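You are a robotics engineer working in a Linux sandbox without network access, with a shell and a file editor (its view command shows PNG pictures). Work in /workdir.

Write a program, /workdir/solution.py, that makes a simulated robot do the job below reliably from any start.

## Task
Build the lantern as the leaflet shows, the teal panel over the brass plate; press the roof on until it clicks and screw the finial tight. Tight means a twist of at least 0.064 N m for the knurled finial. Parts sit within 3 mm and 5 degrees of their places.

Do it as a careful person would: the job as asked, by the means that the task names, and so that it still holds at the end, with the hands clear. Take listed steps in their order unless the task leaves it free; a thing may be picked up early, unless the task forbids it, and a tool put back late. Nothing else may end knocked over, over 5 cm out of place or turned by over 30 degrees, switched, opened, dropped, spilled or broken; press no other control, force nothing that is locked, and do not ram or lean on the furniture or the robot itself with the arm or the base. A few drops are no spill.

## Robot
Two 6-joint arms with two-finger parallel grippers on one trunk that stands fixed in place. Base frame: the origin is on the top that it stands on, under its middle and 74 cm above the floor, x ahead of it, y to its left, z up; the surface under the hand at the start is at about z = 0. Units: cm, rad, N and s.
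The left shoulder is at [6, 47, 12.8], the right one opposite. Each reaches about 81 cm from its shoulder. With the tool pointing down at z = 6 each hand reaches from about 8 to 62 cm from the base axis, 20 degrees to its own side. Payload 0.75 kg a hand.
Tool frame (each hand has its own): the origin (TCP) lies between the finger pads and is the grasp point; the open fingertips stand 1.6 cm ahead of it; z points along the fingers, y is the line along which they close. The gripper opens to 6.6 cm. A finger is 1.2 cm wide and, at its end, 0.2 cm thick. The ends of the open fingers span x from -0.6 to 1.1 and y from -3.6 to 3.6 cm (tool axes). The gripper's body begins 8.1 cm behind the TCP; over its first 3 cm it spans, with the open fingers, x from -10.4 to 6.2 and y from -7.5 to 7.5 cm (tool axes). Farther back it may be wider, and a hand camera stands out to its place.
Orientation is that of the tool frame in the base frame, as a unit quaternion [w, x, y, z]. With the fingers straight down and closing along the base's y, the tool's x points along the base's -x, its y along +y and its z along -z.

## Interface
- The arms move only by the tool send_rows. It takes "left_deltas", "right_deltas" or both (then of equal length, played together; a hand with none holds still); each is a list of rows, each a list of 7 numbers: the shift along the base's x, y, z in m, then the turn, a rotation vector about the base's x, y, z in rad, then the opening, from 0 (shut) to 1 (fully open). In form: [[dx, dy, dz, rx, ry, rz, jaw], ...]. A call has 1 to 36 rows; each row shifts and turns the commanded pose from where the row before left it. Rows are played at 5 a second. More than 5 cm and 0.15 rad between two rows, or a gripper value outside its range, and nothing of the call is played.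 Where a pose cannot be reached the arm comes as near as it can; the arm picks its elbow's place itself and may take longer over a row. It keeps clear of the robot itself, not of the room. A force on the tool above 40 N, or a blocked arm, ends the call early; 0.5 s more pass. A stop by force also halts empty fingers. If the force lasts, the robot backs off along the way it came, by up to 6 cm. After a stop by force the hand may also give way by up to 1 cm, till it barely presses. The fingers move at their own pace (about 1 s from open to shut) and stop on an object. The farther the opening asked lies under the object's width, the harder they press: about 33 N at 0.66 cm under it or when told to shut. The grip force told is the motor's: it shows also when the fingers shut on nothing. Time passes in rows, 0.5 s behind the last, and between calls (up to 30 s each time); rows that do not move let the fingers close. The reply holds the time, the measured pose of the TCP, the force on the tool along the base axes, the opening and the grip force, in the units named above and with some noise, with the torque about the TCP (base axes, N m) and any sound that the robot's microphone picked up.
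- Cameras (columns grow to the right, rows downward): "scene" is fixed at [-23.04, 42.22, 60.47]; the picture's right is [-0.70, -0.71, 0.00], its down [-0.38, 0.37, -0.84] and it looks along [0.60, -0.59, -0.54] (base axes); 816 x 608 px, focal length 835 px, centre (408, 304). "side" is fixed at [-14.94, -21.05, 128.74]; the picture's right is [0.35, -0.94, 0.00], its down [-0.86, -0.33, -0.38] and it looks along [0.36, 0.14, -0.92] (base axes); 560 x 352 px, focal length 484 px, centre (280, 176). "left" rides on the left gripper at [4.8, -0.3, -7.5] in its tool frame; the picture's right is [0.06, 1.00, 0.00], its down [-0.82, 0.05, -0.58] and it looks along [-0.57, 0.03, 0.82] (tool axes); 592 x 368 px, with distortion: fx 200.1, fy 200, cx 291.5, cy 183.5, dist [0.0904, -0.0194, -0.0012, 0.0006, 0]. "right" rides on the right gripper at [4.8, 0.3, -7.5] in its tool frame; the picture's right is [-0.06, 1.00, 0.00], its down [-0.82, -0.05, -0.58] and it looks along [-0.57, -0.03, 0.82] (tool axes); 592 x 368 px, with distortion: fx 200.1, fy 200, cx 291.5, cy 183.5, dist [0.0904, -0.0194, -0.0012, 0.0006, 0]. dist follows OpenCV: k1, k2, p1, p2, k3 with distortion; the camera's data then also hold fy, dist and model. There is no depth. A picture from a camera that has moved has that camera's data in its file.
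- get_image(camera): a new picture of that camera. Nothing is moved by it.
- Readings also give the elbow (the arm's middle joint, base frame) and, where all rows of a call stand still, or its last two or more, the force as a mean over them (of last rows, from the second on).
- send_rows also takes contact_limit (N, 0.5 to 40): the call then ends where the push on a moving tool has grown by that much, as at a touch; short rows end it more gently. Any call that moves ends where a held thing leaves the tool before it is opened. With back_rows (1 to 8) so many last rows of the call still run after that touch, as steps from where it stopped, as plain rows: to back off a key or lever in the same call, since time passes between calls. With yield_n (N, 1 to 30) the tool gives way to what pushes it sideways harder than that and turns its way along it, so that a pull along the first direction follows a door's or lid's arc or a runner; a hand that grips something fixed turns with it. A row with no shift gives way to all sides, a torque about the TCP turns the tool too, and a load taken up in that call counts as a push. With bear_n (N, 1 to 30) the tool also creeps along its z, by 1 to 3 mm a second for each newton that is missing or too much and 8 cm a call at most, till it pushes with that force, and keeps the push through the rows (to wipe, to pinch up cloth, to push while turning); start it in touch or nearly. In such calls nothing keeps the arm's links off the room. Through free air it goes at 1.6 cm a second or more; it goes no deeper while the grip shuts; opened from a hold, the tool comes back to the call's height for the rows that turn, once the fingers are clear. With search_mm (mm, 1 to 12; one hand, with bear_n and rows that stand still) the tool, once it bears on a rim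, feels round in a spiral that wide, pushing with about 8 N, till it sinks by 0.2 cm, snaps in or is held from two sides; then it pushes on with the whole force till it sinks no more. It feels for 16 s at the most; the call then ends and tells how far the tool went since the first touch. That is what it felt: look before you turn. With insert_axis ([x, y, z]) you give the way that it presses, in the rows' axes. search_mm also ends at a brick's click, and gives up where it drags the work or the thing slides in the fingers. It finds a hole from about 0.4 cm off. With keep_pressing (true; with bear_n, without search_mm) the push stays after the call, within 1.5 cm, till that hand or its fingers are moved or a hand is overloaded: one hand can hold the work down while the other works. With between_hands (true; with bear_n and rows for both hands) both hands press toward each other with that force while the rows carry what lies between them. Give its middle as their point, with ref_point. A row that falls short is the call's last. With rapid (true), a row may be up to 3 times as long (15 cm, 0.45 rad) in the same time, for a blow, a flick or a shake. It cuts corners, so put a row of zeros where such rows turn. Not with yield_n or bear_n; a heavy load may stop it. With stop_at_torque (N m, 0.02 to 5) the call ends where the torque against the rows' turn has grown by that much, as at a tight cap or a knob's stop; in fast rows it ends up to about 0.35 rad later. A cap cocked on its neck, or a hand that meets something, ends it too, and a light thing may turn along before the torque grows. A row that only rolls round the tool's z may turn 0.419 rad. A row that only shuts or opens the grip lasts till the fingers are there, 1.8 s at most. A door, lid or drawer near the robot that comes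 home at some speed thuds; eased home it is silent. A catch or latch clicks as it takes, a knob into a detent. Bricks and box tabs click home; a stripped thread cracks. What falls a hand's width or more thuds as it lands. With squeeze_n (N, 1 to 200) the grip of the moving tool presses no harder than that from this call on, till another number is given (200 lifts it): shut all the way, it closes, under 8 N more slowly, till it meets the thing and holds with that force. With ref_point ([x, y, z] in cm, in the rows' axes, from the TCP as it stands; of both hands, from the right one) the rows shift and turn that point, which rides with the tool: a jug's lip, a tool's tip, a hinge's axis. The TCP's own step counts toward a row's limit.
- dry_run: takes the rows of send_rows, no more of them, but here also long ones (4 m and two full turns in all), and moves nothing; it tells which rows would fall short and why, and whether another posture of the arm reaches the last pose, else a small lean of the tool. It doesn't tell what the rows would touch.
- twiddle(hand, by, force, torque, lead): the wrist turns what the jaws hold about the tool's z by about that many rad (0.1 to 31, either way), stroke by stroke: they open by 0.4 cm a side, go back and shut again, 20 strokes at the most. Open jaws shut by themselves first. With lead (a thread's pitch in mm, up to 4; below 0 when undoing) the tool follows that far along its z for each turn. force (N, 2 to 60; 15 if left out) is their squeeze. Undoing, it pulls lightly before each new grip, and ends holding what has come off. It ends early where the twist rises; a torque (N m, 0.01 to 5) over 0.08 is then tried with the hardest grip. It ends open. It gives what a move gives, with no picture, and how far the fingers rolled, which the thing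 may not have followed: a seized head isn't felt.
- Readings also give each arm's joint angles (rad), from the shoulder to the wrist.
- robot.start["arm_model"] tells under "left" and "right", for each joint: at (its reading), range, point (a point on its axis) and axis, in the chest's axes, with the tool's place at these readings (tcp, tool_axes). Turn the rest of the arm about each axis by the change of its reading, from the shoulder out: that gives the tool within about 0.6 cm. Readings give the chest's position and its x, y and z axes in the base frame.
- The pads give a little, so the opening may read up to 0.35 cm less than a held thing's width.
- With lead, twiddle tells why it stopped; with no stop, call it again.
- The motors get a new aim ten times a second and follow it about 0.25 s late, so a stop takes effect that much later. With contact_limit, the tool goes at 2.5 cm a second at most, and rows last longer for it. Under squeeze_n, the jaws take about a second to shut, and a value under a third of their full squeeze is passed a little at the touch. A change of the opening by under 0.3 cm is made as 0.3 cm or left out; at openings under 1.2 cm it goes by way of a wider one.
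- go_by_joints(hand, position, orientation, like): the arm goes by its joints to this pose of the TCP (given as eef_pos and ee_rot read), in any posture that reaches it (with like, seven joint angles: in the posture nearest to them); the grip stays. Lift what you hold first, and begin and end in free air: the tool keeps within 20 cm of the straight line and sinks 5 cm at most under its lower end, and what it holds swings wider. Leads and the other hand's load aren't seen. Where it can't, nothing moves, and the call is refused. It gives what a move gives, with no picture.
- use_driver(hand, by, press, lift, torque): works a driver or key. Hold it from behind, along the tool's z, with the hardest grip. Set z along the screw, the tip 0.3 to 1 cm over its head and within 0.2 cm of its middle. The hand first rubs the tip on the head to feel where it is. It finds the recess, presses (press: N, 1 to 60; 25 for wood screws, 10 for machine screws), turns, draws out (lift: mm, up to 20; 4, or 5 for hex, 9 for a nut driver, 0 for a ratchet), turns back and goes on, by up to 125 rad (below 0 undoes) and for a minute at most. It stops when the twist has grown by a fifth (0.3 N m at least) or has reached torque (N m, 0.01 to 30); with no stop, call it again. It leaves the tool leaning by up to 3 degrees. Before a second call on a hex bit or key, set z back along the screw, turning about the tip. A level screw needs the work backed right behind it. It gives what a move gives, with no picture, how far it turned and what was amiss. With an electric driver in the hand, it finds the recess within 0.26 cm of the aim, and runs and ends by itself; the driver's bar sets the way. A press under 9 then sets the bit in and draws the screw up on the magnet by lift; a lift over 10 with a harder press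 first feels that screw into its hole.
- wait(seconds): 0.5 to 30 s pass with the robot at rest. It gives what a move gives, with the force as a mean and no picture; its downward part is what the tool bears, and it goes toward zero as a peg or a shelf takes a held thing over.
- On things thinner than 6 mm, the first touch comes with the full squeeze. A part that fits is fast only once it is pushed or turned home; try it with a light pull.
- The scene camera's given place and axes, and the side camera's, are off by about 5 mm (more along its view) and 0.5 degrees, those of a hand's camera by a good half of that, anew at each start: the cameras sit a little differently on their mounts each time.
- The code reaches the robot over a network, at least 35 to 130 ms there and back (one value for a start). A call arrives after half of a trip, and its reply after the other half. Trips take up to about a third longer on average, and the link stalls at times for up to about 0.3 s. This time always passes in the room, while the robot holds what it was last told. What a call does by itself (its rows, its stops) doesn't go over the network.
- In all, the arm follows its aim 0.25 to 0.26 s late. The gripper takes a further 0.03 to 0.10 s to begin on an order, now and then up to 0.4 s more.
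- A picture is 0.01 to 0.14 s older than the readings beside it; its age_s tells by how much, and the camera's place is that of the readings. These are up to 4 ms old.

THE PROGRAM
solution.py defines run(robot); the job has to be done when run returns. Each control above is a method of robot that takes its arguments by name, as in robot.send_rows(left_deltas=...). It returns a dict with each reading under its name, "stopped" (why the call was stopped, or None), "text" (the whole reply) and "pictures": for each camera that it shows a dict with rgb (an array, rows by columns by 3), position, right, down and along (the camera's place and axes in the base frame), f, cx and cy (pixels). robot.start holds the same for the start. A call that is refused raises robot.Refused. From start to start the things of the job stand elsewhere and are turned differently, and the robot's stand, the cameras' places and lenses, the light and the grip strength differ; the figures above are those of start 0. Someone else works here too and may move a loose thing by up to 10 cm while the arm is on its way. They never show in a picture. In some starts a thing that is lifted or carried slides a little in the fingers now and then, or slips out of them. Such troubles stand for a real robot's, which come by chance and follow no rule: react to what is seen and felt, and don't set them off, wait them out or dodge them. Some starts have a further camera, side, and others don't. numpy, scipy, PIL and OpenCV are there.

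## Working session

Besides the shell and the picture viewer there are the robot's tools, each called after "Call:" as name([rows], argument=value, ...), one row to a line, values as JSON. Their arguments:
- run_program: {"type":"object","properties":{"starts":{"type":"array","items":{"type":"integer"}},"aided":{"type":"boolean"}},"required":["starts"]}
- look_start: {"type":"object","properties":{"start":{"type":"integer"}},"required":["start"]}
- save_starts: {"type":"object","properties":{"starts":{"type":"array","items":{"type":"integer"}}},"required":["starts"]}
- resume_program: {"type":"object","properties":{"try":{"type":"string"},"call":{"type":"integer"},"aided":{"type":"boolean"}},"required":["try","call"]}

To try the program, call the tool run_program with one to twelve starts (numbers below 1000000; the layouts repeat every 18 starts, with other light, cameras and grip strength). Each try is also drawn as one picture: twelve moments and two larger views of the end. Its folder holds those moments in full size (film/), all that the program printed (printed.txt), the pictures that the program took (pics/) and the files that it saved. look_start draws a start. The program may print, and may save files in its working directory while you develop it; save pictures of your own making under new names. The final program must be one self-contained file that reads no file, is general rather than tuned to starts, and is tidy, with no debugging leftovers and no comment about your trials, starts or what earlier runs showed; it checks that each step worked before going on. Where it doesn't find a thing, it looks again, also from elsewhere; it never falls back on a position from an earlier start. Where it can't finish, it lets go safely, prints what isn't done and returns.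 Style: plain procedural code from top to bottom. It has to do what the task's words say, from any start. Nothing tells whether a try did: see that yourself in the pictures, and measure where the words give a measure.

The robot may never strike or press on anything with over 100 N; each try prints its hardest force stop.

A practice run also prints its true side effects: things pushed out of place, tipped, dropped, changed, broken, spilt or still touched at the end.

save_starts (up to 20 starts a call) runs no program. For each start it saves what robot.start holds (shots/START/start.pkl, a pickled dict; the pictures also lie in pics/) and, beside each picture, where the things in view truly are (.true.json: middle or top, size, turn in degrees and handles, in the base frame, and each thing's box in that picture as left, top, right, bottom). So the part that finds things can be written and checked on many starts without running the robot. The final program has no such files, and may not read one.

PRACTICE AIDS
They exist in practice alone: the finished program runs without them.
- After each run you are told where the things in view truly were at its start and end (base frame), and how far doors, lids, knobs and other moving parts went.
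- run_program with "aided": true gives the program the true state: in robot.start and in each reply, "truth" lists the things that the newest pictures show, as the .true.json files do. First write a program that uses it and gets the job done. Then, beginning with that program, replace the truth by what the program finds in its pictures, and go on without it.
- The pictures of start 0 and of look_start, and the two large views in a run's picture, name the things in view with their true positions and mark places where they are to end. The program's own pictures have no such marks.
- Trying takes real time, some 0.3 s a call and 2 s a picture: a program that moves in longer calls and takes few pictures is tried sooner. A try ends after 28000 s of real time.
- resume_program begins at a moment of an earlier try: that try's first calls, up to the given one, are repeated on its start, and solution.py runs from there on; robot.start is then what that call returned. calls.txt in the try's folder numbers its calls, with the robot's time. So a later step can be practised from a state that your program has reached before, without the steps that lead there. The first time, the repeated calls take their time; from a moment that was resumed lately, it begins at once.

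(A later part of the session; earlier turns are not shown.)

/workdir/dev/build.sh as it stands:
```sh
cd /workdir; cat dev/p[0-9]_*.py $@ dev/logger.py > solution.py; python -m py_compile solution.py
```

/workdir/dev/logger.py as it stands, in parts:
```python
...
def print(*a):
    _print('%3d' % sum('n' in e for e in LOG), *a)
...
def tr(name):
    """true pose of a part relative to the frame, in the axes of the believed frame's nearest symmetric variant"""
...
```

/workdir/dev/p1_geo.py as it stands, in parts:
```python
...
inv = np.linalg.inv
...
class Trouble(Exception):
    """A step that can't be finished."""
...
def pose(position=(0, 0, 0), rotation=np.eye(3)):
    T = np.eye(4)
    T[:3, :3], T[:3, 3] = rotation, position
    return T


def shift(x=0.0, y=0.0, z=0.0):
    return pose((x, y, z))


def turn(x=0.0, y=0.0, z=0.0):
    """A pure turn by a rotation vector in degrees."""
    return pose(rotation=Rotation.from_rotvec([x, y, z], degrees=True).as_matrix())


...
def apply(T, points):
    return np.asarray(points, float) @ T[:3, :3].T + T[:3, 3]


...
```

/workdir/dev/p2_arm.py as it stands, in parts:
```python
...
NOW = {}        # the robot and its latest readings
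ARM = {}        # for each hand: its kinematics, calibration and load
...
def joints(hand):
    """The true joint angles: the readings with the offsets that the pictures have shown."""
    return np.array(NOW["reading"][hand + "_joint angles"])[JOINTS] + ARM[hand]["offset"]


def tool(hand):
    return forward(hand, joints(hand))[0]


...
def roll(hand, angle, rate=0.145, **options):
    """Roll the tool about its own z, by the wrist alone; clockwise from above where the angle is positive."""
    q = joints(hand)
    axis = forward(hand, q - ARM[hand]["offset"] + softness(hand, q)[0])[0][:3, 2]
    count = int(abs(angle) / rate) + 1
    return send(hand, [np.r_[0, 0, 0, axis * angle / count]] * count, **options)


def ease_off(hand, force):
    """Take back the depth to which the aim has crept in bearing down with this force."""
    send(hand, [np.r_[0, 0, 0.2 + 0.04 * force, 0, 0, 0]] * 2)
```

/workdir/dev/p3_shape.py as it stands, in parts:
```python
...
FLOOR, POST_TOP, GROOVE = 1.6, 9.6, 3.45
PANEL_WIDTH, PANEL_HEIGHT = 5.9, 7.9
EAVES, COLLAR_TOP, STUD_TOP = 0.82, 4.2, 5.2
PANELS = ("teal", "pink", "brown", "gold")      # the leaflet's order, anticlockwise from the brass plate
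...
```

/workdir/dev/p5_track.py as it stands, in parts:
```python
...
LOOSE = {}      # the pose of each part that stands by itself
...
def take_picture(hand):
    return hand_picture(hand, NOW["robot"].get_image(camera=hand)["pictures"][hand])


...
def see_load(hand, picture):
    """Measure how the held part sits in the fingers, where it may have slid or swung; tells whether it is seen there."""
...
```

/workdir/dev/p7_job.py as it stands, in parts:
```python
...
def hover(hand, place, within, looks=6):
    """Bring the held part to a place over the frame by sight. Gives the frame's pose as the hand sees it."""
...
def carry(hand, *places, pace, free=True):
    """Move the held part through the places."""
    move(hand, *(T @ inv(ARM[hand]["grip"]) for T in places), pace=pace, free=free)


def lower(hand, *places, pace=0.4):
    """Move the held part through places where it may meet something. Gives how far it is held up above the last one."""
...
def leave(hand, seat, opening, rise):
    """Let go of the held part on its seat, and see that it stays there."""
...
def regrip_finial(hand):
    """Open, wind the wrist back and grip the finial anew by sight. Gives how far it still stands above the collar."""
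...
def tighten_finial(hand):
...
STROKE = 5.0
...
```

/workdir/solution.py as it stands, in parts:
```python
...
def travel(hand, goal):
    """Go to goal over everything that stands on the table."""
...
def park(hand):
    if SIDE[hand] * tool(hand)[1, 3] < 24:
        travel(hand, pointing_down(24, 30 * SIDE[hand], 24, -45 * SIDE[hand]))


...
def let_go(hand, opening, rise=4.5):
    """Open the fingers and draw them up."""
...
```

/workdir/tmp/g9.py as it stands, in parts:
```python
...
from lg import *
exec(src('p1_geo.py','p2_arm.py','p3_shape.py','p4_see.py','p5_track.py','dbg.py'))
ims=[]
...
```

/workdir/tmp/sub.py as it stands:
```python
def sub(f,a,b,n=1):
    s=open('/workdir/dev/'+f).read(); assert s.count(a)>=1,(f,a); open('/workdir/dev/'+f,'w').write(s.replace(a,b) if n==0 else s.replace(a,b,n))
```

```bash
cd /workdir && cat dev/p5_track.py dev/p6_handle.py
```

```text
# ---------------------------------------------------------------- keeping track of the arms' errors and of the parts

LOOSE = {}      # the pose of each part that stands by itself
FITTED = {}     # the pose on the frame of each part that is built in
SLOT = {"left": slice(0, 8), "right": slice(8, 16), **{name: slice(16 + 6 * n, 22 + 6 * n) for n, name in enumerate(SHAPES)}}
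DOUBT = np.zeros((16 + 6 * len(SHAPES),) * 2)   # covariance of the joints' offsets, the cameras' tilts and the loose poses
PINCH = shift(PAD, 0, 1.0)                      # where the pads hold a part, in the tool's frame


def start_tracking():
    LOOSE.clear()
    FITTED.clear()
    DOUBT[:] = 0
    for hand in ARM:
        calibrate_camera(hand, NOW["robot"].start["pictures"][hand])
        reach = forward(hand, joints(hand))[1][:3]
        offsets = inv(np.eye(6) / np.radians(3) ** 2 + reach.T @ reach / 0.6 ** 2)     # degrees at the joints, mm at the tool
        DOUBT[SLOT[hand], SLOT[hand]] = block_diag(offsets, np.eye(2) * np.radians(0.35) ** 2)


def fresh_doubt(name):
    """How sure the pose of a part is that has just been spotted; the panels lean in their racks."""
    doubt = spread(1.5, 1.5, 0.04, 0.15, 10)
    if name in PANELS:
        doubt[3, 3] = np.radians(2.5) ** 2
    return doubt


def note_place(name, T):
    LOOSE[name] = T
    DOUBT[SLOT[name]] = DOUBT[:, SLOT[name]] = 0
    DOUBT[SLOT[name], SLOT[name]] = fresh_doubt(name)


def solids_of(name):
    """The solids by which a part is seen, in its own frame: the frame by all that is built in, and at last by its roof."""
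    if name == "frame" and "roof" in FITTED:
        return placed(SHAPES["roof"][:1], FITTED["roof"])
    return SHAPES[name] + [body for part, seat in FITTED.items() if name == "frame" for body in placed(SHAPES[part], seat)]


def surroundings(name):
    """The solids of all other parts, where they are believed to be."""
    poses = {**LOOSE, **{part: LOOSE["frame"] @ seat for part, seat in FITTED.items() if name != "frame" or part == "finial"}}
    poses.update({arm["load"]: tool(hand) @ arm["grip"] for hand, arm in ARM.items() if arm["load"]})
    return [body for part, T in poses.items() if part != name for body in placed(SHAPES[part], T)]


def sensitivity(hand, name, T):
    """How the part's pose as the hand's camera sees it depends on the tracked errors, and the noise of that view."""
    at, jacobian = forward(hand, joints(hand))
    turns = np.c_[jacobian[3:], at[:3, :2]]
    shifts = np.c_[jacobian[:3], np.cross(TIP * at[:3, 2], at[:3, :2].T).T] + np.cross(turns.T, T[:3, 3] - at[:3, 3]).T
    H = np.zeros((6, len(DOUBT)))
    H[:, SLOT[name]] = np.eye(6)
    H[:, SLOT[hand]] = -np.vstack([T[:3, :3].T @ shifts, T[:3, :3].T @ turns])
    by_joint = H[:, SLOT[hand]][:, :6] * np.radians(0.04)
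    floor = spread(0.02, 0.02, 0.03, 0.12, 0.1) if name == "frame" else spread(0.06, 0.06, 0.15, 0.6, 0.5)
    return H, by_joint @ by_joint.T + floor


def measure(hand, picture, name, guess, own_doubt):
    """Fit a loose part in the hand's picture, from a guess with this much doubt beyond the arm's."""
    H, noise = sensitivity(hand, name, guess)
    doubt = H[:, SLOT[hand]] @ DOUBT[SLOT[hand], SLOT[hand]] @ H[:, SLOT[hand]].T + noise + own_doubt
    others = surroundings(name) + (placed(RACK, guess) if name in PANELS else [])
    reach = np.sqrt(doubt[0, 0] + doubt[1, 1]) * picture["lens"]["f"] / norm(guess[:3, 3] - picture["pose"][:3, 3])
    found = fit(picture, solids_of(name), guess, doubt, others, np.clip(reach, 4, 12 if name in ("frame", "roof") else 6))
    return dict(found, doubt=doubt)


def learn(hand, picture, name, found):
    """Update the arm's errors and the part's pose from a fit. Gives the pose as the hand now sees it."""
    arm, slot, told = ARM[hand], SLOT[name], found["told"]
    H, noise = sensitivity(hand, name, LOOSE[name])
    moved = gap(LOOSE[name], found["pose"])
    evidence = (told + inv(found["doubt"])) @ moved
    DOUBT[SLOT[hand], SLOT[hand]] += np.diag(np.radians([0.02] * 6 + [0] * 2) ** 2)
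    expected = H @ DOUBT @ H.T + noise
    if evidence @ (moved - np.linalg.solve(told + inv(expected), evidence)) > 12:
        DOUBT[slot, slot] += spread(1, 1, 0, 0, 5)
        expected = H @ DOUBT @ H.T + noise
    gain, left = DOUBT @ H.T @ inv(expected), inv(told + inv(expected))
    change = gain @ left @ evidence
    DOUBT[:] -= gain @ (expected - left) @ gain.T
    for side in ARM:
        ARM[side]["offset"] = ARM[side]["offset"] + change[SLOT[side]][:6]
        tilt = step(np.r_[0, 0, 0, change[SLOT[side]][6:], 0])
        ARM[side]["mount"] = shift(z=TIP) @ tilt @ shift(z=-TIP) @ ARM[side]["mount"]
    for part in LOOSE:
        LOOSE[part] = LOOSE[part] @ step(change[SLOT[part]])
    in_camera = inv(picture["pose"]) @ found["pose"]
    picture["pose"] = tool(hand) @ arm["mount"]
    return picture["pose"] @ in_camera


def take_picture(hand):
    return hand_picture(hand, NOW["robot"].get_image(camera=hand)["pictures"][hand])


def follow(hand, picture, name, turned=1.5):
    """The part's pose if the picture shows it about where it was last seen, else None."""
    if name not in LOOSE:
        return None
    found = measure(hand, picture, name, LOOSE[name], DOUBT[SLOT[name], SLOT[name]] + spread(0.25, 0.25, 0, 0, turned))
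    enough = 0.72 if name in ("frame", "roof") else 0.55
    return learn(hand, picture, name, found) if found["share"] > enough and found["shown"] > 0.25 else None


def spot(hand, picture, name):
    """The part's pose if the picture shows it anywhere, else None."""
    if name == "frame" and "roof" in FITTED:
        guesses = [T @ inv(FITTED["roof"]) for T in search(picture, "roof", [FITTED["roof"][2, 3]])]
    else:
        guesses = search(picture, name, [0 if name == "frame" else MAT])
    if name == "frame" and name in LOOSE:       # it has four like sides: keep them as they were
        guesses = [T @ turn(z=90 * round((yaw_of(LOOSE[name]) - yaw_of(T)) / 90)) for T in guesses]
    fits = [(measure(hand, picture, name, T, fresh_doubt(name)), T) for T in guesses]
    fits = [(found, T) for found, T in fits if found["share"] > (0.65 if name == "finial" else 0.78) and found["shown"] > 0.55]
    if not fits:
        return None
    found, guess = max(fits, key=lambda pair: pair[0]["share"] + 0.2 * pair[0]["shown"])
    note_place(name, upright(*found["pose"][:2, 3], guess[2, 3], yaw_of(found["pose"])))
    return learn(hand, picture, name, found)


def see(hand, picture, name):
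    seen = follow(hand, picture, name)
    return spot(hand, picture, name) if seen is None else seen


def see_seat(hand, picture, name, frame):
    """How far off its seat the picture shows a part that is built in, or None where it doesn't show it."""
    seat = frame @ FITTED[name]
    found = fit(picture, SHAPES[name], seat, spread(0.05, 0.05, 0.3, 0.3, 0.5), surroundings(name), 5)
    NOW["share"] = found["share"], found["shown"]
    return gap(seat, found["pose"])[:3] if found["share"] > 0.45 else None


def panel_slip(picture, name, pinch, held, known):
    """The slide and swing in the fingers at which both ends of a panel, seen edge-on, lie on edges of the picture."""
    slips = np.array([(0, 0, slid, 0, swung, 0) for slid in np.arange(-0.8, 1.6, 0.1) for swung in np.arange(-0.4, 0.4, 0.01)])
    corners = apply(held, [(x * PANEL_WIDTH / 2, 0, z) for x in (-1, 1) for z in (0, PANEL_HEIGHT)])
    moved = corners @ Rotation.from_rotvec(slips[:, 3:]).as_matrix().transpose(0, 2, 1) + slips[:, None, :3]
    pixels, offsets = project(picture, apply(pinch, moved)), np.arange(-24, 25) / 4
    scores = -abs(slips - known) @ [0, 0, 0.25, 0, 1.5, 0]
    for down, colours in ((-1, [name]), (1, [name, "iron"])):       # the far end is often in deep shade
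        ends = pixels[np.arange(len(slips)), (down * pixels[..., 1]).argmax(1)]
        ways = np.tile([0.0, down], (len(ends), 1))
        marks = np.max([edge_marks(picture, ends, ways, np.full(len(ends), colour), offsets) for colour in colours], axis=0)
        scores += (marks * np.exp(-0.5 * np.square(offsets / 1.5))).max(1)
    return step(slips[scores.argmax()])


def see_load(hand, picture):
    """Measure how the held part sits in the fingers, where it may have slid or swung; tells whether it is seen there."""
    arm = ARM[hand]
    name, pinch, held = arm["load"], tool(hand) @ PINCH, inv(PINCH) @ arm["gripped"]
    known = inv(PINCH) @ arm["grip"] @ inv(held)
    if name in PANELS:
        starts, spreads = [panel_slip(picture, name, pinch, held, gap(np.eye(4), known))], [0.03, 0.02, 0.06, 0.4, 0.4, 0.02]
    else:
        starts, spreads = [shift(z=slid) for slid in (0, 0.45, 0.9, -0.45)], [0.04, 0.02, 0.2, 0.02, 2, 3 if name == "roof" else 0.02]
    doubt = np.diag(np.r_[spreads[:3], np.radians(spreads[3:])] ** 2)
    fits = [fit(picture, placed(SHAPES[name], held), pinch @ start, doubt, surroundings(name), 3) for start in starts]
    found = max(fits, key=lambda f: f["share"] - 0.06 * norm(gap(pinch @ known, f["pose"])[:3]))
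    if found["share"] > 0.45:
        arm["grip"] = inv(tool(hand)) @ found["pose"] @ held
    NOW["share"] = found["share"]
    return found["share"] > 0.45


# ---------------------------------------------------------------- finding, taking and carrying

SIDE = {"left": 1, "right": -1}
LOOKOUTS = [(20, 22), (33, 22), (20, 32), (33, 32), (20, 12), (33, 12), (20, 2), (30, 2), (20, 42), (33, 42)]
WORK_PLACE = np.array([19.0, 1.0])
WIDTH = {"frame": 1.4, "candle": 3.75, "roof": 2.15, "finial": 2.15, **dict.fromkeys(PANELS, 0.3)}     # where it is gripped
OPENING = {"frame": 3.2, "candle": 6.0, "roof": 4.4, "finial": 4.4, **dict.fromkeys(PANELS, 2.4)}      # to come with


def raised(T, height):
    return shift(z=height) @ T


def heading(T):
    """The yaw of a tool pose that points down."""
    return yaw_of(T @ turn(y=180))


def other(hand):
    return "left" if hand == "right" else "right"


def travel(hand, goal):
    """Go to goal over everything that stands on the table."""
    arm, here = ARM[hand], tool(hand)
    hanging = apply(arm["grip"], SHAPES[arm["load"]][0]["corners"])[:, 2].max() if arm["load"] else 0
    clear = max([POST_TOP] + [body["corners"][:, 2].max() for body in surroundings(arm["load"])]) + max(TIP, hanging) + 1.2
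    over = [raised(T, clear - T[2, 3]) for T in (here, goal) if T[2, 3] < clear - 0.3]
    if move(hand, *(over if norm((goal - here)[:2, 3]) > 1.5 else []), goal, pace=4.0):
        raise Trouble(f"the {hand} arm was stopped on its way")


def park(hand):
    if SIDE[hand] * tool(hand)[1, 3] < 24:
        travel(hand, pointing_down(24, 30 * SIDE[hand], 24, -45 * SIDE[hand]))


def best_reached(hand, goals, headroom, yaw=0.0):
    """Of the goals that the hand reaches, also from above, the one whose heading is nearest to yaw; else None."""
    goals = sorted(goals, key=lambda T: abs(wrap(heading(T) - yaw)))
    return next((T for T in goals if all(posture(hand, raised(T, up)) is not None for up in (0, headroom))), None)


def look_around(hand, name):
    """Look for a part from one lookout after another, the nearest to where it was last seen first."""
    views = [pointing_down(x, y * SIDE[hand], 24, -90 * SIDE[hand]) for x, y in LOOKOUTS]
    if name in LOOSE:
        last = LOOSE.pop(name) if name != "frame" else LOOSE[name]
        views.sort(key=lambda T: norm((T - last)[:2, 3]))
    park(other(hand))
    for view in views:
        if posture(hand, view) is not None:
            travel(hand, view)
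            picture = take_picture(hand)
            for part in PANELS if name in PANELS else ():
                if part != name and part not in LOOSE and part not in FITTED:
                    spot(hand, picture, part)
            if spot(hand, picture, name) is not None:
                return True
    return False


def find(name, hand):
    """Find a part, with this hand first. Gives the hand that is nearer to it."""
    if not (look_around(hand, name) or look_around(other(hand), name)):
        raise Trouble(f"the {name} isn't to be found")
    return nearer_hand(name)


def nearer_hand(name):
    return "left" if LOOSE[name][1, 3] > 0 else "right"


def grasps(name):
    """Tool poses, in the part's own frame, by which it can be held."""
    pads = shift(x=-PAD)
    if name == "frame":
        return [upright(3.3 * x, 3.3 * y, 0) @ pointing_down(0, 0, 8.6, yaw) @ pads
                for x in (-1, 1) for y in (-1, 1) for yaw in (0, 90, 180, 270)]
    if name in PANELS:
        return [pointing_down(0, 0, PANEL_HEIGHT - 1.2, yaw) @ pads for yaw in (0, 180)]
    if name == "roof":
        return [pointing_down(0, 0, 3.0 + TIP, yaw) @ pads for yaw in (0, 90, 180, 270)]
    straight = [turn(z=yaw - yaw_of(LOOSE[name])) for yaw in (0, 45, -45)]
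    if name == "candle":
        return [T @ pointing_down(0, 0, 4.5) @ pads for T in straight]
    return [T @ pointing_down(0, 0, 0.55 + TIP) @ shift(x=-0.1) for T in straight]


def choose_grasp(hand, name):
    """The best grasp of the part for this hand, in the part's frame, or None."""
    T, choices = LOOSE[name], grasps(name)
    if name == "frame":
        shoulder = ARM[hand]["points"][0]
        nearest = min(norm(apply(T, G[:3, 3]) - shoulder) for G in choices)
        choices = [G for G in choices if norm(apply(T, G[:3, 3]) - shoulder) < nearest + 1]
    goal = best_reached(hand, [T @ G for G in choices], 4, -90 * SIDE[hand] if name in PANELS else 0)
    return None if goal is None else inv(T) @ goal


def holding(hand):
    """Whether the fingers are as far apart as the held part is wide."""
    return abs(NOW["reading"][hand + "_width"] + 0.1 - WIDTH[ARM[hand]["load"]]) < 0.17


def line_up(hand, name, grasp):
    """Bring the open hand over the grasp by sight. Gives the part's pose as the hand sees it, or None if it has gone."""
    height = {"frame": 3.8, "finial": 3.3, "candle": 4.4, "roof": 3.0}.get(name, 4.1)
    travel(hand, raised(LOOSE[name] @ grasp @ shift(y=3.5 if name in PANELS else 0), height + 1))
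    for turns in range(5):
        picture = take_picture(hand)
        seen = follow(hand, picture, name)
        if seen is None:
            spot(hand, picture, name)
            return None
        error = world_gap(tool(hand), raised(seen @ grasp, height))
        if turns and norm(error[:2]) < 0.15 and abs(error[2]) < 0.5 and norm(error[3:]) < 0.03:
            return seen
        move(hand, raised(seen @ grasp, height))
    return seen


def take(name, hand):
    """Find a part and grip it where it stands. Gives the hand that holds it."""
    for attempt in range(6):
        if name not in LOOSE or attempt % 2:
            find(name, hand)
        hand = nearer_hand(name)
        grasp = choose_grasp(hand, name)
        if grasp is None:
            raise Trouble(f"the {name} is out of reach")
        park(other(hand))
        ARM[hand]["opening"] = OPENING[name]
        seen = line_up(hand, name, grasp)
        if seen is None:
            continue
        settle(hand, seen @ grasp, within=0.1, tries=2, pace=1.5)
        off = gap(tool(hand) @ PINCH, seen @ grasp @ PINCH)
        if norm(off[:3]) < 0.5:
            set_opening(hand, 0)
            off *= [1, 0, 1, 0, 1, name == "roof"]
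            grip = PINCH @ step(off) @ inv(PINCH) @ inv(grasp)
            ARM[hand].update(load=name, gripped=grip, grip=grip)
            print(name, 'attempt', attempt, 'off', off[:3].round(2), 'width', NOW["reading"][hand + "_width"])
            if holding(hand):
                return hand
        let_go(hand, OPENING[name])
    raise Trouble(f"the {name} can't be gripped")


def let_go(hand, opening, rise=4.5):
    """Open the fingers and draw them up."""
    ARM[hand]["load"] = None
    if abs(ARM[hand]["lag"]).max() > 0.008:
        move(hand, tool(hand))
    set_opening(hand, opening)
    move(hand, raised(tool(hand), rise), pace=1.5)
```

```bash
cd /workdir && cat dev/p7_job.py dev/logger.py; cat dev/lg.py; cat tmp/sub.py; cat dev/resume.py
```

```text
# ---------------------------------------------------------------- the leaflet's steps

def look_at_frame(hand, away):
    """Look at the frame from the hand's own side. Gives the picture and the frame's pose in it, or None."""
    park(other(hand))
    x, y = LOOSE["frame"][:2, 3]
    ARM[hand]["opening"] = FULL_OPENING
    travel(hand, pointing_down(x, y + SIDE[hand] * away, 13, -90 * SIDE[hand]))
    picture = take_picture(hand)
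    return picture, see(hand, picture, "frame")


def set_frame():
    """Stand the frame where both hands reach it, with a corner toward the robot."""
    for _ in range(4):
        hand = take("frame", "right")
        start = tool(hand) @ ARM[hand]["grip"]
        goal = upright(*WORK_PLACE, 0, yaw_of(start) + wrap(45 - yaw_of(start), 90))
        down = goal @ inv(ARM[hand]["grip"])
        move(hand, raised(tool(hand), 2.2), pace=1.0)
        move(hand, raised(down, 2.2), pace=2.0)
        kept = holding(hand)
        settle(hand, down, within=0.15, tries=2, pace=0.8)
        let_go(hand, 3.2)
        note_place("frame", goal)
        if look_at_frame(hand, 11)[1] is None:
            find("frame", hand)
        print('frame at', LOOSE["frame"][:3, 3].round(2), yaw_of(LOOSE["frame"]).round(1), kept)
        if norm(LOOSE["frame"][:2, 3] - WORK_PLACE) < 2 and abs(wrap(yaw_of(LOOSE["frame"]) - 45, 90)) < 15:
            return hand
    raise Trouble("the frame can't be set down within reach")


def plate_scores(picture, frame):
    """For each side of the base that faces the camera: how much yellower and brighter its middle is than its ends."""
    scores = {}
    for side in range(4):
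        T = frame @ turn(z=90 * side) @ shift(0, -4.5, 0.75)
        middle, ends = (apply(T, [(x, 0, z) for x in xs for z in (-0.1, 0.1)]) for xs in ((-1, -0.5, 0, 0.5, 1), (-3, -2.4, 2.4, 3)))
        pixels = project(picture, np.vstack([middle, ends]))
        if apply(inv(T), picture["pose"][:3, 3])[1] < -3 and sample(picture["clear"], pixels).min() > 0.99:
            yellow = -sample(picture["tones"], pixels)[:, 1]
            scores[side] = np.median(yellow[:len(middle)]) - np.median(yellow[len(middle):])
    return scores


def find_plate(hand):
    """Look at the frame's base from the sides. Gives the turn from the frame's -y side to the one with the brass plate."""
    for hand, away in [(h, away) for away in (11, 15, 7) for h in (hand, other(hand))]:
        picture, seen = look_at_frame(hand, away)
        scores = {} if seen is None else plate_scores(picture, seen)
        if scores and max(scores.values()) > 0.1:
            return turn(z=90 * max(scores, key=scores.get))
    raise Trouble("the brass plate isn't to be seen")


def see_frame(hand, picture):
    """The frame's pose as the hand sees it; where this picture doesn't show it, it is looked for."""
    frame = see(hand, picture, "frame")
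    if frame is None:
        print('frame lost')
        here = inv(LOOSE["frame"]) @ tool(hand)
        if not look_around(hand, "frame"):
            raise Trouble("the frame isn't to be found")
        travel(hand, LOOSE["frame"] @ here)
    return LOOSE["frame"] if frame is None else frame


def hover(hand, place, within, looks=6):
    """Bring the held part to a place over the frame by sight. Gives the frame's pose as the hand sees it."""
    for turns in range(looks):
        picture = take_picture(hand)
        held = see_load(hand, picture)
        frame = see_frame(hand, picture)
        error = gap(frame @ place, tool(hand) @ ARM[hand]["grip"])
        if turns == looks - 1 or (norm(error[:2] / within) < 1 and abs(error[2]) < 0.25 and norm(error[3:]) < 0.025):
            print('  hover', turns, held, error[:3].round(2), 'grip', ARM[hand]["grip"][:3, 3].round(2), tr(ARM[hand]["load"]))
            return frame
        carry(hand, frame @ place, pace=1.5)


def carry(hand, *places, pace, free=True):
    """Move the held part through the places."""
    move(hand, *(T @ inv(ARM[hand]["grip"]) for T in places), pace=pace, free=free)


def lower(hand, *places, pace=0.4):
    """Move the held part through places where it may meet something. Gives how far it is held up above the last one."""
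    carry(hand, *places, pace=pace, free=False)
    see_load(hand, take_picture(hand))
    corners = SHAPES[ARM[hand]["load"]][0]["corners"]
    high = apply(tool(hand) @ ARM[hand]["grip"] - places[-1], corners)[:, 2].max()
    print('  lower %.2f' % high, tr(ARM[hand]["load"]))
    return high


def choose_seat(hand, seats, headroom, yaw=0.0):
    frame, grip = LOOSE["frame"], ARM[hand]["grip"]
    goal = best_reached(hand, [frame @ seat @ inv(grip) for seat in seats], headroom, yaw)
    if goal is None:
        raise Trouble("the frame is out of reach")
    return inv(frame) @ goal @ grip


def leave(hand, seat, opening, rise):
    """Let go of the held part on its seat, and see that it stays there."""
    name = ARM[hand]["load"]
    FITTED[name] = seat
    let_go(hand, opening, rise)
    picture = take_picture(hand)
    off = see_seat(hand, picture, name, see_frame(hand, picture))
    print('  left', name, None if off is None else off.round(2), np.round(NOW["share"], 2), tr(name))


def fit_candle(hand):
    own = yaw_of(tool(hand) @ ARM[hand]["grip"]) - heading(tool(hand))
    seat = choose_seat(hand, [upright(0, 0, FLOOR, yaw + own) for yaw in (0, 90, 180, 270)], 10, 20)
    travel(hand, LOOSE["frame"] @ raised(seat, 9.5) @ inv(ARM[hand]["grip"]))
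    frame = hover(hand, raised(seat, 9.2), 0.3)
    for _ in range(4):
        carry(hand, frame @ raised(seat, 0.9), pace=1.5)
        frame = hover(hand, raised(seat, 0.9), 0.12)
        if lower(hand, frame @ seat) < 0.25:
            return leave(hand, seat, 5.0, 8)
    raise Trouble("the candle doesn't go into its ring")


def fit_panel(hand, side):
    """Slide the held panel down the grooves; it leans at first, so that one corner enters after the other."""
    seat = choose_seat(hand, [side @ upright(0, -GROOVE, FLOOR, yaw) for yaw in (0, 180)], 9)
    near = np.sign(ARM[hand]["grip"][0, 0])     # which end of the panel is under the camera

    def leaning(lean, inward, depth):
        corner = shift(x=near * PANEL_WIDTH / 2)
        return seat @ shift(-near * inward, 0, POST_TOP - FLOOR - depth) @ corner @ turn(y=near * lean) @ inv(corner)

    travel(hand, LOOSE["frame"] @ leaning(8, 0.2, -1.2) @ inv(ARM[hand]["grip"]))
    for _ in range(6):
        frame = hover(hand, leaning(8, 0.2, -0.5), (0.2, 0.08))
        if (lower(hand, frame @ leaning(8, 0.2, 0.55)) < 0.4
                and lower(hand, frame @ leaning(8, -0.15, 0.55), frame @ leaning(0, -0.05, 2.0)) < 0.9
                and any(lower(hand, frame @ seat, pace=0.8) < 0.45 for _ in range(2))):
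            return leave(hand, seat, 1.8, 4.5)
        bottom = apply(tool(hand) @ ARM[hand]["grip"], SHAPES["teal"][0]["corners"])[:, 2].min()
        move(hand, raised(tool(hand), POST_TOP + 0.8 - bottom), pace=0.8)
    raise Trouble(f"the {ARM[hand]['load']} panel doesn't go into its grooves")


def fit_roof(hand):
    """Set the held roof on the posts and press it until it clicks. It hides the frame, so that is sighted from beside it."""
    seat = choose_seat(hand, [upright(0, 0, POST_TOP - 0.6, yaw) for yaw in (0, 90, 180, 270)], 3, 20)
    for _ in range(4):
        aside = shift(*(LOOSE["frame"] @ seat @ inv(ARM[hand]["grip"]))[:3, 1] * 11)
        aside[:3, 3] *= np.sign(aside[1, 3]) * SIDE[hand]
        place = inv(LOOSE["frame"]) @ aside @ LOOSE["frame"] @ raised(seat, 1.6)
        travel(hand, LOOSE["frame"] @ place @ inv(ARM[hand]["grip"]))
        frame = hover(hand, place, 0.5)
        settle(hand, frame @ raised(seat, 1.2) @ inv(ARM[hand]["grip"]))
        NOW["heard"] = ""
        if lower(hand, frame @ seat) < 0.5:
            for force in (20, 26, 30, 33):
                send(hand, [np.zeros(6)] * 10, bear_n=force)
                if NOW["heard"]:
                    break
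            print('  pressed', force, NOW["heard"])
            ease_off(hand, force)
        if "snap" in NOW["heard"] or "click" in NOW["heard"]:
            return leave(hand, seat, 4.0, 4.5)
        move(hand, raised(tool(hand), 2), pace=0.8)
    raise Trouble("the roof doesn't click home")


def over_stud(hand, frame, height):
    """The tool's pose on the lantern's axis, with the wrist wound back for a stroke."""
    goal = pointing_down(*frame[:2, 3], frame[2, 3] + height)
    if posture(hand, goal) is None:
        raise Trouble("the lantern is out of reach")
    return goal @ turn(z=np.degrees(-STROKE / 2 - posture(hand, goal)[5]))


def fit_finial(hand):
    """Set the held finial on the stud and give it a first stroke."""
    bottom = FITTED["roof"][2, 3] + COLLAR_TOP + THREAD
    held = over_stud(hand, LOOSE["frame"], bottom + 2) @ ARM[hand]["grip"]
    seat = upright(0, 0, bottom, yaw_of(inv(LOOSE["frame"]) @ held))
    travel(hand, LOOSE["frame"] @ raised(seat, 1.5) @ inv(ARM[hand]["grip"]))
    for _ in range(8):
        frame = hover(hand, raised(seat, 0.85), 0.08)
        if lower(hand, frame @ raised(seat, -0.1), pace=0.25) < 0.3:
            FITTED["finial"] = seat
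            ARM[hand]["load"] = None
            roll(hand, STROKE, bear_n=4)
            take_picture(hand)
            print('  first', tr('finial'))
            ease_off(hand, 4)
            return
        move(hand, raised(tool(hand), 0.8), pace=0.8)
    raise Trouble("the finial doesn't go onto its stud")


def regrip_finial(hand):
    """Open, wind the wrist back and grip the finial anew by sight. Gives how far it still stands above the collar."""
    set_opening(hand, 3.8)
    roll(hand, -STROKE / 2 - joints(hand)[5], 0.4)
    for turns in range(5):
        picture = take_picture(hand)
        frame = follow(hand, picture, "frame", turned=8)
        frame = see_frame(hand, picture) if frame is None else frame
        off = see_seat(hand, picture, "finial", frame)
        if off is not None:
            FITTED["finial"] = raised(FITTED["finial"], off[2])
        goal = over_stud(hand, frame, FITTED["finial"][2, 3] + 0.75 + TIP) @ shift(x=-0.05)
        error = world_gap(tool(hand), goal)
        if turns == 4 or (norm(error[:2]) < 0.15 and abs(error[2]) < 0.25):
            break
        move(hand, goal)
    print('  regrip', turns, 'z %.2f' % FITTED["finial"][2, 3], np.round(NOW["share"], 2), tr('finial'))
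    set_opening(hand, 0)
    return FITTED["finial"][2, 3] - FITTED["roof"][2, 3] - COLLAR_TOP


def tighten_finial(hand):
    for _ in range(14):
        left = regrip_finial(hand)
        before = joints(hand)[5]
        stopped = roll(hand, STROKE, bear_n=6, stop_at_torque=0.1)
        r = NOW["reading"]
        print('  stroke %.2f' % (joints(hand)[5] - before), 'M', r[hand + "_moment"][2], 'w', r[hand + "_width"], 'z %.2f' % tool(hand)[2, 3])
        if stopped:
            return
        ease_off(hand, 6)


def build_in(name, fit_part, *arguments):
    """Fetch a part and fit it; where it slips from the fingers on the way, fetch it again."""
    for _ in range(4):
        try:
            hand = take(name, "left" if name in PANELS else "right")
            del LOOSE[name]
            move(hand, raised(tool(hand), 2.5), pace=0.8)
            fit_part(hand, *arguments)
            return hand
        except Slipped as slip:
            print(slip)
            raise


STROKE = 5.0
THREAD = 0.7


def run(robot):
    set_up_arms(robot)
    start_tracking()
    for hand in ARM:
        see(hand, hand_picture(hand, robot.start["pictures"][hand]), "frame")
    front = find_plate(set_frame())
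    build_in("candle", fit_candle)
    for n, name in enumerate(PANELS):
        build_in(name, fit_panel, front @ turn(z=90 * n))
    build_in("roof", fit_roof)
    hand = build_in("finial", fit_finial)
    tighten_finial(hand)


# ---- practice logger (not part of the final program)
import pickle as _pk, time as _tm, traceback as _tb, copy as _cp
LOG = []
def note(**k):
    LOG.append(dict(kind='note', **k))
def _state():
    return _cp.deepcopy(dict(ARM=ARM, LOOSE=LOOSE, FITTED=FITTED, DOUBT=DOUBT))
class _Logged:
    def __init__(s, r):
        s._r = r; s.start = r.start; s.Refused = r.Refused; s.n = 0
        LOG.append(dict(kind='start', r=r.start))
    def __getattr__(s, name):
        def call(**k):
            st = _state()
            r = getattr(s._r, name)(**k); s.n += 1
            rr = dict(r)
            if name == 'get_image':
                rr['pictures'] = {c: {**p, 'rgb': cv2.imencode('.png', p['rgb'])[1]} for c, p in r['pictures'].items()}
            LOG.append(dict(kind=name, args=k, r=rr, n=s.n, state=st, where=[f.name for f in _tb.extract_stack()[:-1]][-6:]))
            if r.get('stopped'): print('   [call %d %s stopped: %s]' % (s.n, name, r['stopped']))
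            for l in r['text'].split('\n'):
                if name != 'get_image' and not l.startswith(('left', 'right', 't:', 'chest')): print('   [call %d: %s]' % (s.n, l))
            return r
        return call
_print = print
def print(*a):
    _print('%3d' % sum('n' in e for e in LOG), *a)
_run = run
def run(robot):
    t0 = _tm.time()
    np.set_printoptions(precision=2, suppress=True, linewidth=200)
    try:
        _run(_Logged(robot))
    except Exception:
        _tb.print_exc(file=__import__('sys').stdout)
    finally:
        print('real %.0f s, cpu %.0f s' % (_tm.time() - t0, _tm.process_time()))
        _pk.dump(LOG, open('log.pkl', 'wb'))
_KEY = dict(frame='lantern frame', candle='battery candle', roof='lantern roof', finial='knurled finial', **{n: n + ' lantern panel' for n in PANELS})
def tr(name):
    """true pose of a part relative to the frame, in the axes of the believed frame's nearest symmetric variant"""
    e = next((e for e in LOG[::-1] if e.get('kind') == 'get_image'), None)
    T = {n: t for t in (e['r'].get('truth', []) if e else []) for n, k in _KEY.items() if t['name'] == k}
    if name not in T or 'frame' not in T: return ''
    f, t = T['frame'], T[name]
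    p = apply(inv(upright(*f['centre'][:2], 0, f['yaw'])), t['centre'])
    return 'T(%.2f %.2f) z%s y%d t%d F%s %d t%d' % (p[0], p[1], t['foot_top_z'][0], wrap(t['yaw'] - f['yaw'], 90), t['tilt'], f['centre'][:2], f['yaw'], f['tilt'])
# helpers to load practice logs
import pickle,glob,sys,types,numpy as np,cv2
np.set_printoptions(precision=2,suppress=True,linewidth=220)
def rundir(n,s=None):
    if n<0: return sorted(glob.glob('/workdir/runs/*'))[n]
    return sorted(glob.glob('/workdir/runs/%03d_start%s'%(n,'*' if s is None else s)))[0]
def load(n,s=None):
    L=pickle.load(open(rundir(n,s)+'/log.pkl','rb'));last=L[0]['r']
    for e in L:
        if e['kind']=='get_image':
            for c,p in e['r']['pictures'].items(): p['rgb']=cv2.imdecode(p['rgb'],-1); e['c']=c; e['p']=p
            e['reading']=last
        elif 'r' in e and 't' in e['r']: last=e['r']
    return L
class Fake:
    def __init__(s,start): s.start=start
def src(*names):
    return ''.join(open('/workdir/dev/'+n).read() for n in names)
def grid(ims,cols,out):
    h=max(i.shape[0] for i in ims);w=max(i.shape[1] for i in ims)
    M=np.zeros((h*((len(ims)+cols-1)//cols),w*cols,3),np.uint8)
    for k,i in enumerate(ims): M[k//cols*h:k//cols*h+i.shape[0],k%cols*w:k%cols*w+i.shape[1]]=i if i.ndim==3 else i[...,None]
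    cv2.imwrite(out,M[...,::-1])
def restore(G,e):
    """put the program's state as it was before the call of entry e"""
    import copy
    st=copy.deepcopy(e['state'])
    for k in ('ARM','LOOSE','FITTED'): G[k].clear(); G[k].update(st[k])
    G['DOUBT'][:]=st['DOUBT']
    G['NOW']['reading']=e['reading']
def entry(L,n): return next(e for e in L if e.get('n')==n)
def sub(f,a,b,n=1):
    s=open('/workdir/dev/'+f).read(); assert s.count(a)>=1,(f,a); open('/workdir/dev/'+f,'w').write(s.replace(a,b) if n==0 else s.replace(a,b,n))
# usage: resume.py run start call experiment.py : builds solution.py that goes on after that call; experiment defines exp(robot)
import sys,base64,os; sys.path.insert(0,'/workdir/dev')
from lg import *
L=load(int(sys.argv[1]),sys.argv[2]); n=int(sys.argv[3])
st=entry(L,n+1)['state']
last=[e['r'] for e in L if e.get('n',0)<=n and 'r' in e and 't' in e['r']][-1]
last={k:v for k,v in last.items() if k not in('pictures','truth')}
blob=base64.b64encode(pickle.dumps((st,last))).decode()
open('/workdir/tmp/res_part.py','w').write(open(sys.argv[4]).read()+'''
def run(robot):
    import pickle,base64
    st,last=pickle.loads(base64.b64decode(%r))
    for k in ('ARM','LOOSE','FITTED'): globals()[k].update(st[k])
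    DOUBT[:]=st['DOUBT']; NOW.update(st.get('NOW',{})); NOW.update(robot=robot,reading=robot.start if 't' in robot.start else last)
    exp(robot)
'''%blob)
os.system('sh /workdir/dev/build.sh tmp/res_part.py')
```

```bash
cd /workdir && grep -E "regrip|stroke|first|lower" runs/024_start1/printed.txt | cut -c1-150 | tail -45; ls runs | tail -8
```

```text
 45   lower 0.45 T(-0.07 -0.07) z1.9 y1 t0 F[19.4, 1.5] -44 t0
 59   lower 0.26 T(-0.00 0.00) z1.7 y1 t0 F[19.4, 1.5] -44 t0
 63   lower 0.20 T(-0.07 0.07) z1.8 y1 t0 F[19.4, 1.5] -44 t0
 84   lower 0.10 T(-0.34 -3.39) z9.1 y0 t8 F[19.4, 1.5] -44 t0
 86   lower 0.35 T(0.00 -3.39) z7.8 y0 t1 F[19.2, 1.5] -45 t0
 88   lower -0.15 T(0.01 -3.32) z1.7 y0 t1 F[19.2, 1.5] -44 t0
110   lower 0.43 T(3.46 -0.41) z9.3 y0 t8 F[19.2, 1.5] -44 t0
116   lower -0.27 T(3.46 -0.41) z8.8 y0 t8 F[19.2, 1.5] -44 t0
118   lower 0.16 T(3.46 0.07) z7.6 y0 t1 F[19.2, 1.5] -45 t0
120   lower 0.21 T(3.40 0.08) z1.7 y0 t1 F[19.2, 1.5] -44 t0
144   lower 0.06 T(-0.15 3.47) z9.1 y0 t8 F[19.2, 1.5] -44 t0
146   lower 2.03 T(0.48 3.22) z9.1 y-5 t7 F[19.5, 1.6] -39 t5
160   lower 0.35 T(-0.41 3.53) z9.7 y-1 t1 F[19.2, 1.9] -39 t0
162   lower 2.29 T(0.23 3.53) z7.9 y-1 t18 F[18.8, 2.2] -39 t6
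176   lower 0.25 T(-0.55 3.54) z9.2 y0 t8 F[19.2, 1.9] -39 t0
178   lower -0.01 T(-0.13 3.50) z7.6 y0 t1 F[19.2, 1.9] -39 t0
180   lower 0.53 T(-0.13 3.50) z1.7 y0 t1 F[19.2, 1.8] -39 t0
182   lower 0.18 T(0.01 3.48) z1.6 y0 t1 F[19.2, 1.8] -39 t0
200   lower 0.08 T(-3.51 -0.27) z9.1 y0 t8 F[19.2, 1.8] -39 t0
202   lower 0.01 T(-3.42 -0.01) z7.6 y-1 t0 F[19.2, 1.8] -38 t0
204   lower 0.00 T(-3.48 0.01) z1.6 y0 t1 F[19.2, 1.8] -39 t0
233   lower 0.24 T(0.01 0.14) z9.1 y0 t0 F[19.2, 1.8] -39 t0
257   lower 0.07 T(-0.06 0.08) z13.9 y-8 t0 F[19.2, 1.8] -39 t0
259   first T(-0.05 0.22) z13.9 y-20 t1 F[19.0, 1.7] -40 t1
267   regrip 2 z 13.78 [1.   0.71] T(0.00 0.00) z13.8 y-19 t0 F[18.9, 1.7] -41 t0
269   stroke 4.99 M -0.02 w 2.08 z 15.91
281   regrip 4 z 13.69 [1.   0.72] T(0.00 0.00) z13.8 y-40 t0 F[18.7, 1.5] -39 t0
283   stroke 4.99 M 0.05 w 2.05 z 16.00
289   regrip 1 z 13.63 [0.95 0.71] T(0.01 0.14) z13.7 y34 t0 F[18.6, 1.5] -39 t0
291   stroke 4.99 M 0.0 w 2.11 z 15.48
299   regrip 2 z 13.55 [0.94 0.73] T(0.00 0.00) z13.6 y21 t0 F[18.6, 1.7] -41 t0
301   stroke 4.99 M 0.02 w 2.08 z 15.56
311   regrip 3 z 13.48 [1.   0.71] T(0.08 0.06) z13.5 y3 t0 F[18.5, 1.7] -40 t0
313   stroke 4.99 M 0.02 w 2.05 z 15.46
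321   regrip 2 z 13.38 [0.97 0.71] T(-0.06 0.08) z13.5 y-12 t0 F[18.5, 1.7] -40 t0
323   stroke 5.00 M 0.09 w 2.11 z 15.43
331   regrip 2 z 13.32 [0.94 0.71] T(0.08 0.07) z13.4 y-27 t0 F[18.4, 1.8] -41 t0
333   stroke 3.14 M -0.09 w 2.05 z 15.44
019_start3
020_start3
021_start3
022_start3
023_start1
023_start4
024_start1
025_start1
```

```bash
cd /workdir && cp -r dev dev_bak_0902 && python - <<'E'
exec(open('tmp/sub.py').read())
s=open('dev/p7_job.py').read()
a=s.index('def lower(');b=s.index('def choose_seat')
s=s[:a]+'''def lower(hand, *places, pace=0.4, point=(0, 0, 0)):
    """Move the held part through places where it may meet something. Gives how far a point of it ends off the last one."""
    carry(hand, *places, pace=pace, free=False)
    picture = take_picture(hand)
    if ARM[hand]["load"] not in PANELS or places[-1][2, 3] > POST_TOP - 0.5:    # deeper down, the posts hide a panel's ends
        see_load(hand, picture)
    off = apply(tool(hand) @ ARM[hand]["grip"] - places[-1], point) @ places[-1][:3, :3]
    print('  lower', off.round(2), tr(ARM[hand]["load"]))
    return off


'''+s[b:]
s=s.replace('lower(hand, frame @ seat) < 0.25','lower(hand, frame @ seat)[2] < 0.35')
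s=s.replace('lower(hand, frame @ seat) < 0.5','lower(hand, frame @ seat)[2] < 0.5')
s=s.replace('pace=0.25) < 0.3','pace=0.25)[2] < 0.3')
a=s.index('    near = np.sign(');b=s.index('        bottom = apply(tool')
s=s[:a]+'''    near = np.sign(ARM[hand]["grip"][0, 0])     # which end of the panel is under the camera
    corner = np.array([near * PANEL_WIDTH / 2, 0, 0])

    def leaning(lean, inward, depth):
        return seat @ shift(-near * inward, 0, POST_TOP - FLOOR - depth) @ pose(corner) @ turn(y=near * lean) @ pose(-corner)

    travel(hand, LOOSE["frame"] @ leaning(8, 0.15, -1.2) @ inv(ARM[hand]["grip"]))
    for _ in range(8):
        frame = hover(hand, leaning(8, 0.15, -0.5), (0.2, 0.08))
        off = lower(hand, frame @ leaning(8, 0.15, 0.55), point=corner)
        if (off[2] < 0.35 and near * off[0] > -0.18
                and lower(hand, frame @ leaning(8, -0.3, 0.55), frame @ leaning(0, -0.2, 2.0), point=-corner)[2] < 0.7
                and lower(hand, frame @ leaning(0, 0, 4.0), pace=0.8)[2] < 0.9
                and any(lower(hand, frame @ seat, pace=0.8)[2] < 0.45 for _ in range(2))):
            return leave(hand, seat, 1.8, 4.5)
'''+s[b:]
a=s.index('def tighten_finial');b=s.index('def build_in')
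s=s[:a]+'''def tighten_finial(hand):
    """Turn the finial stroke by stroke till the twist rises; then try it with a fresh grip and a short turn."""
    stopped = None
    for _ in range(20):
        left, trying = regrip_finial(hand), stopped
        before = joints(hand)[5]
        if trying:
            stopped = roll(hand, 0.5, 0.04, bear_n=9, stop_at_torque=0.12)
        else:
            stopped = roll(hand, STROKE, bear_n=6, stop_at_torque=0.1)
        r = NOW["reading"]
        print('  stroke %.2f' % (joints(hand)[5] - before), 'M', r[hand + "_moment"][2], 'w', r[hand + "_width"], 'z %.2f' % tool(hand)[2, 3], 'left %.2f' % left)
        if not stopped:
            ease_off(hand, 9 if trying else 6)
        elif trying and left < 0.25:
            return let_go(hand, 4.4)
    raise Trouble("the finial doesn't come tight")


'''+s[b:]
s=s.replace('''    tighten_finial(hand)
''','''    tighten_finial(hand)
    for hand in ARM:
        park(hand)
''')
open('dev/p7_job.py','w').write(s)
sub('p3_shape.py','0.82, 4.2, 5.2','0.82, 4.25, 5.2')
sub('p7_job.py','THREAD = 0.7','THREAD = 0.65')
E
sh dev/build.sh; grep -n "THREAD" dev/p*.py
```

```text
dev/p7_job.py:186:    bottom = FITTED["roof"][2, 3] + COLLAR_TOP + THREAD
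dev/p7_job.py:259:THREAD = 0.65
```

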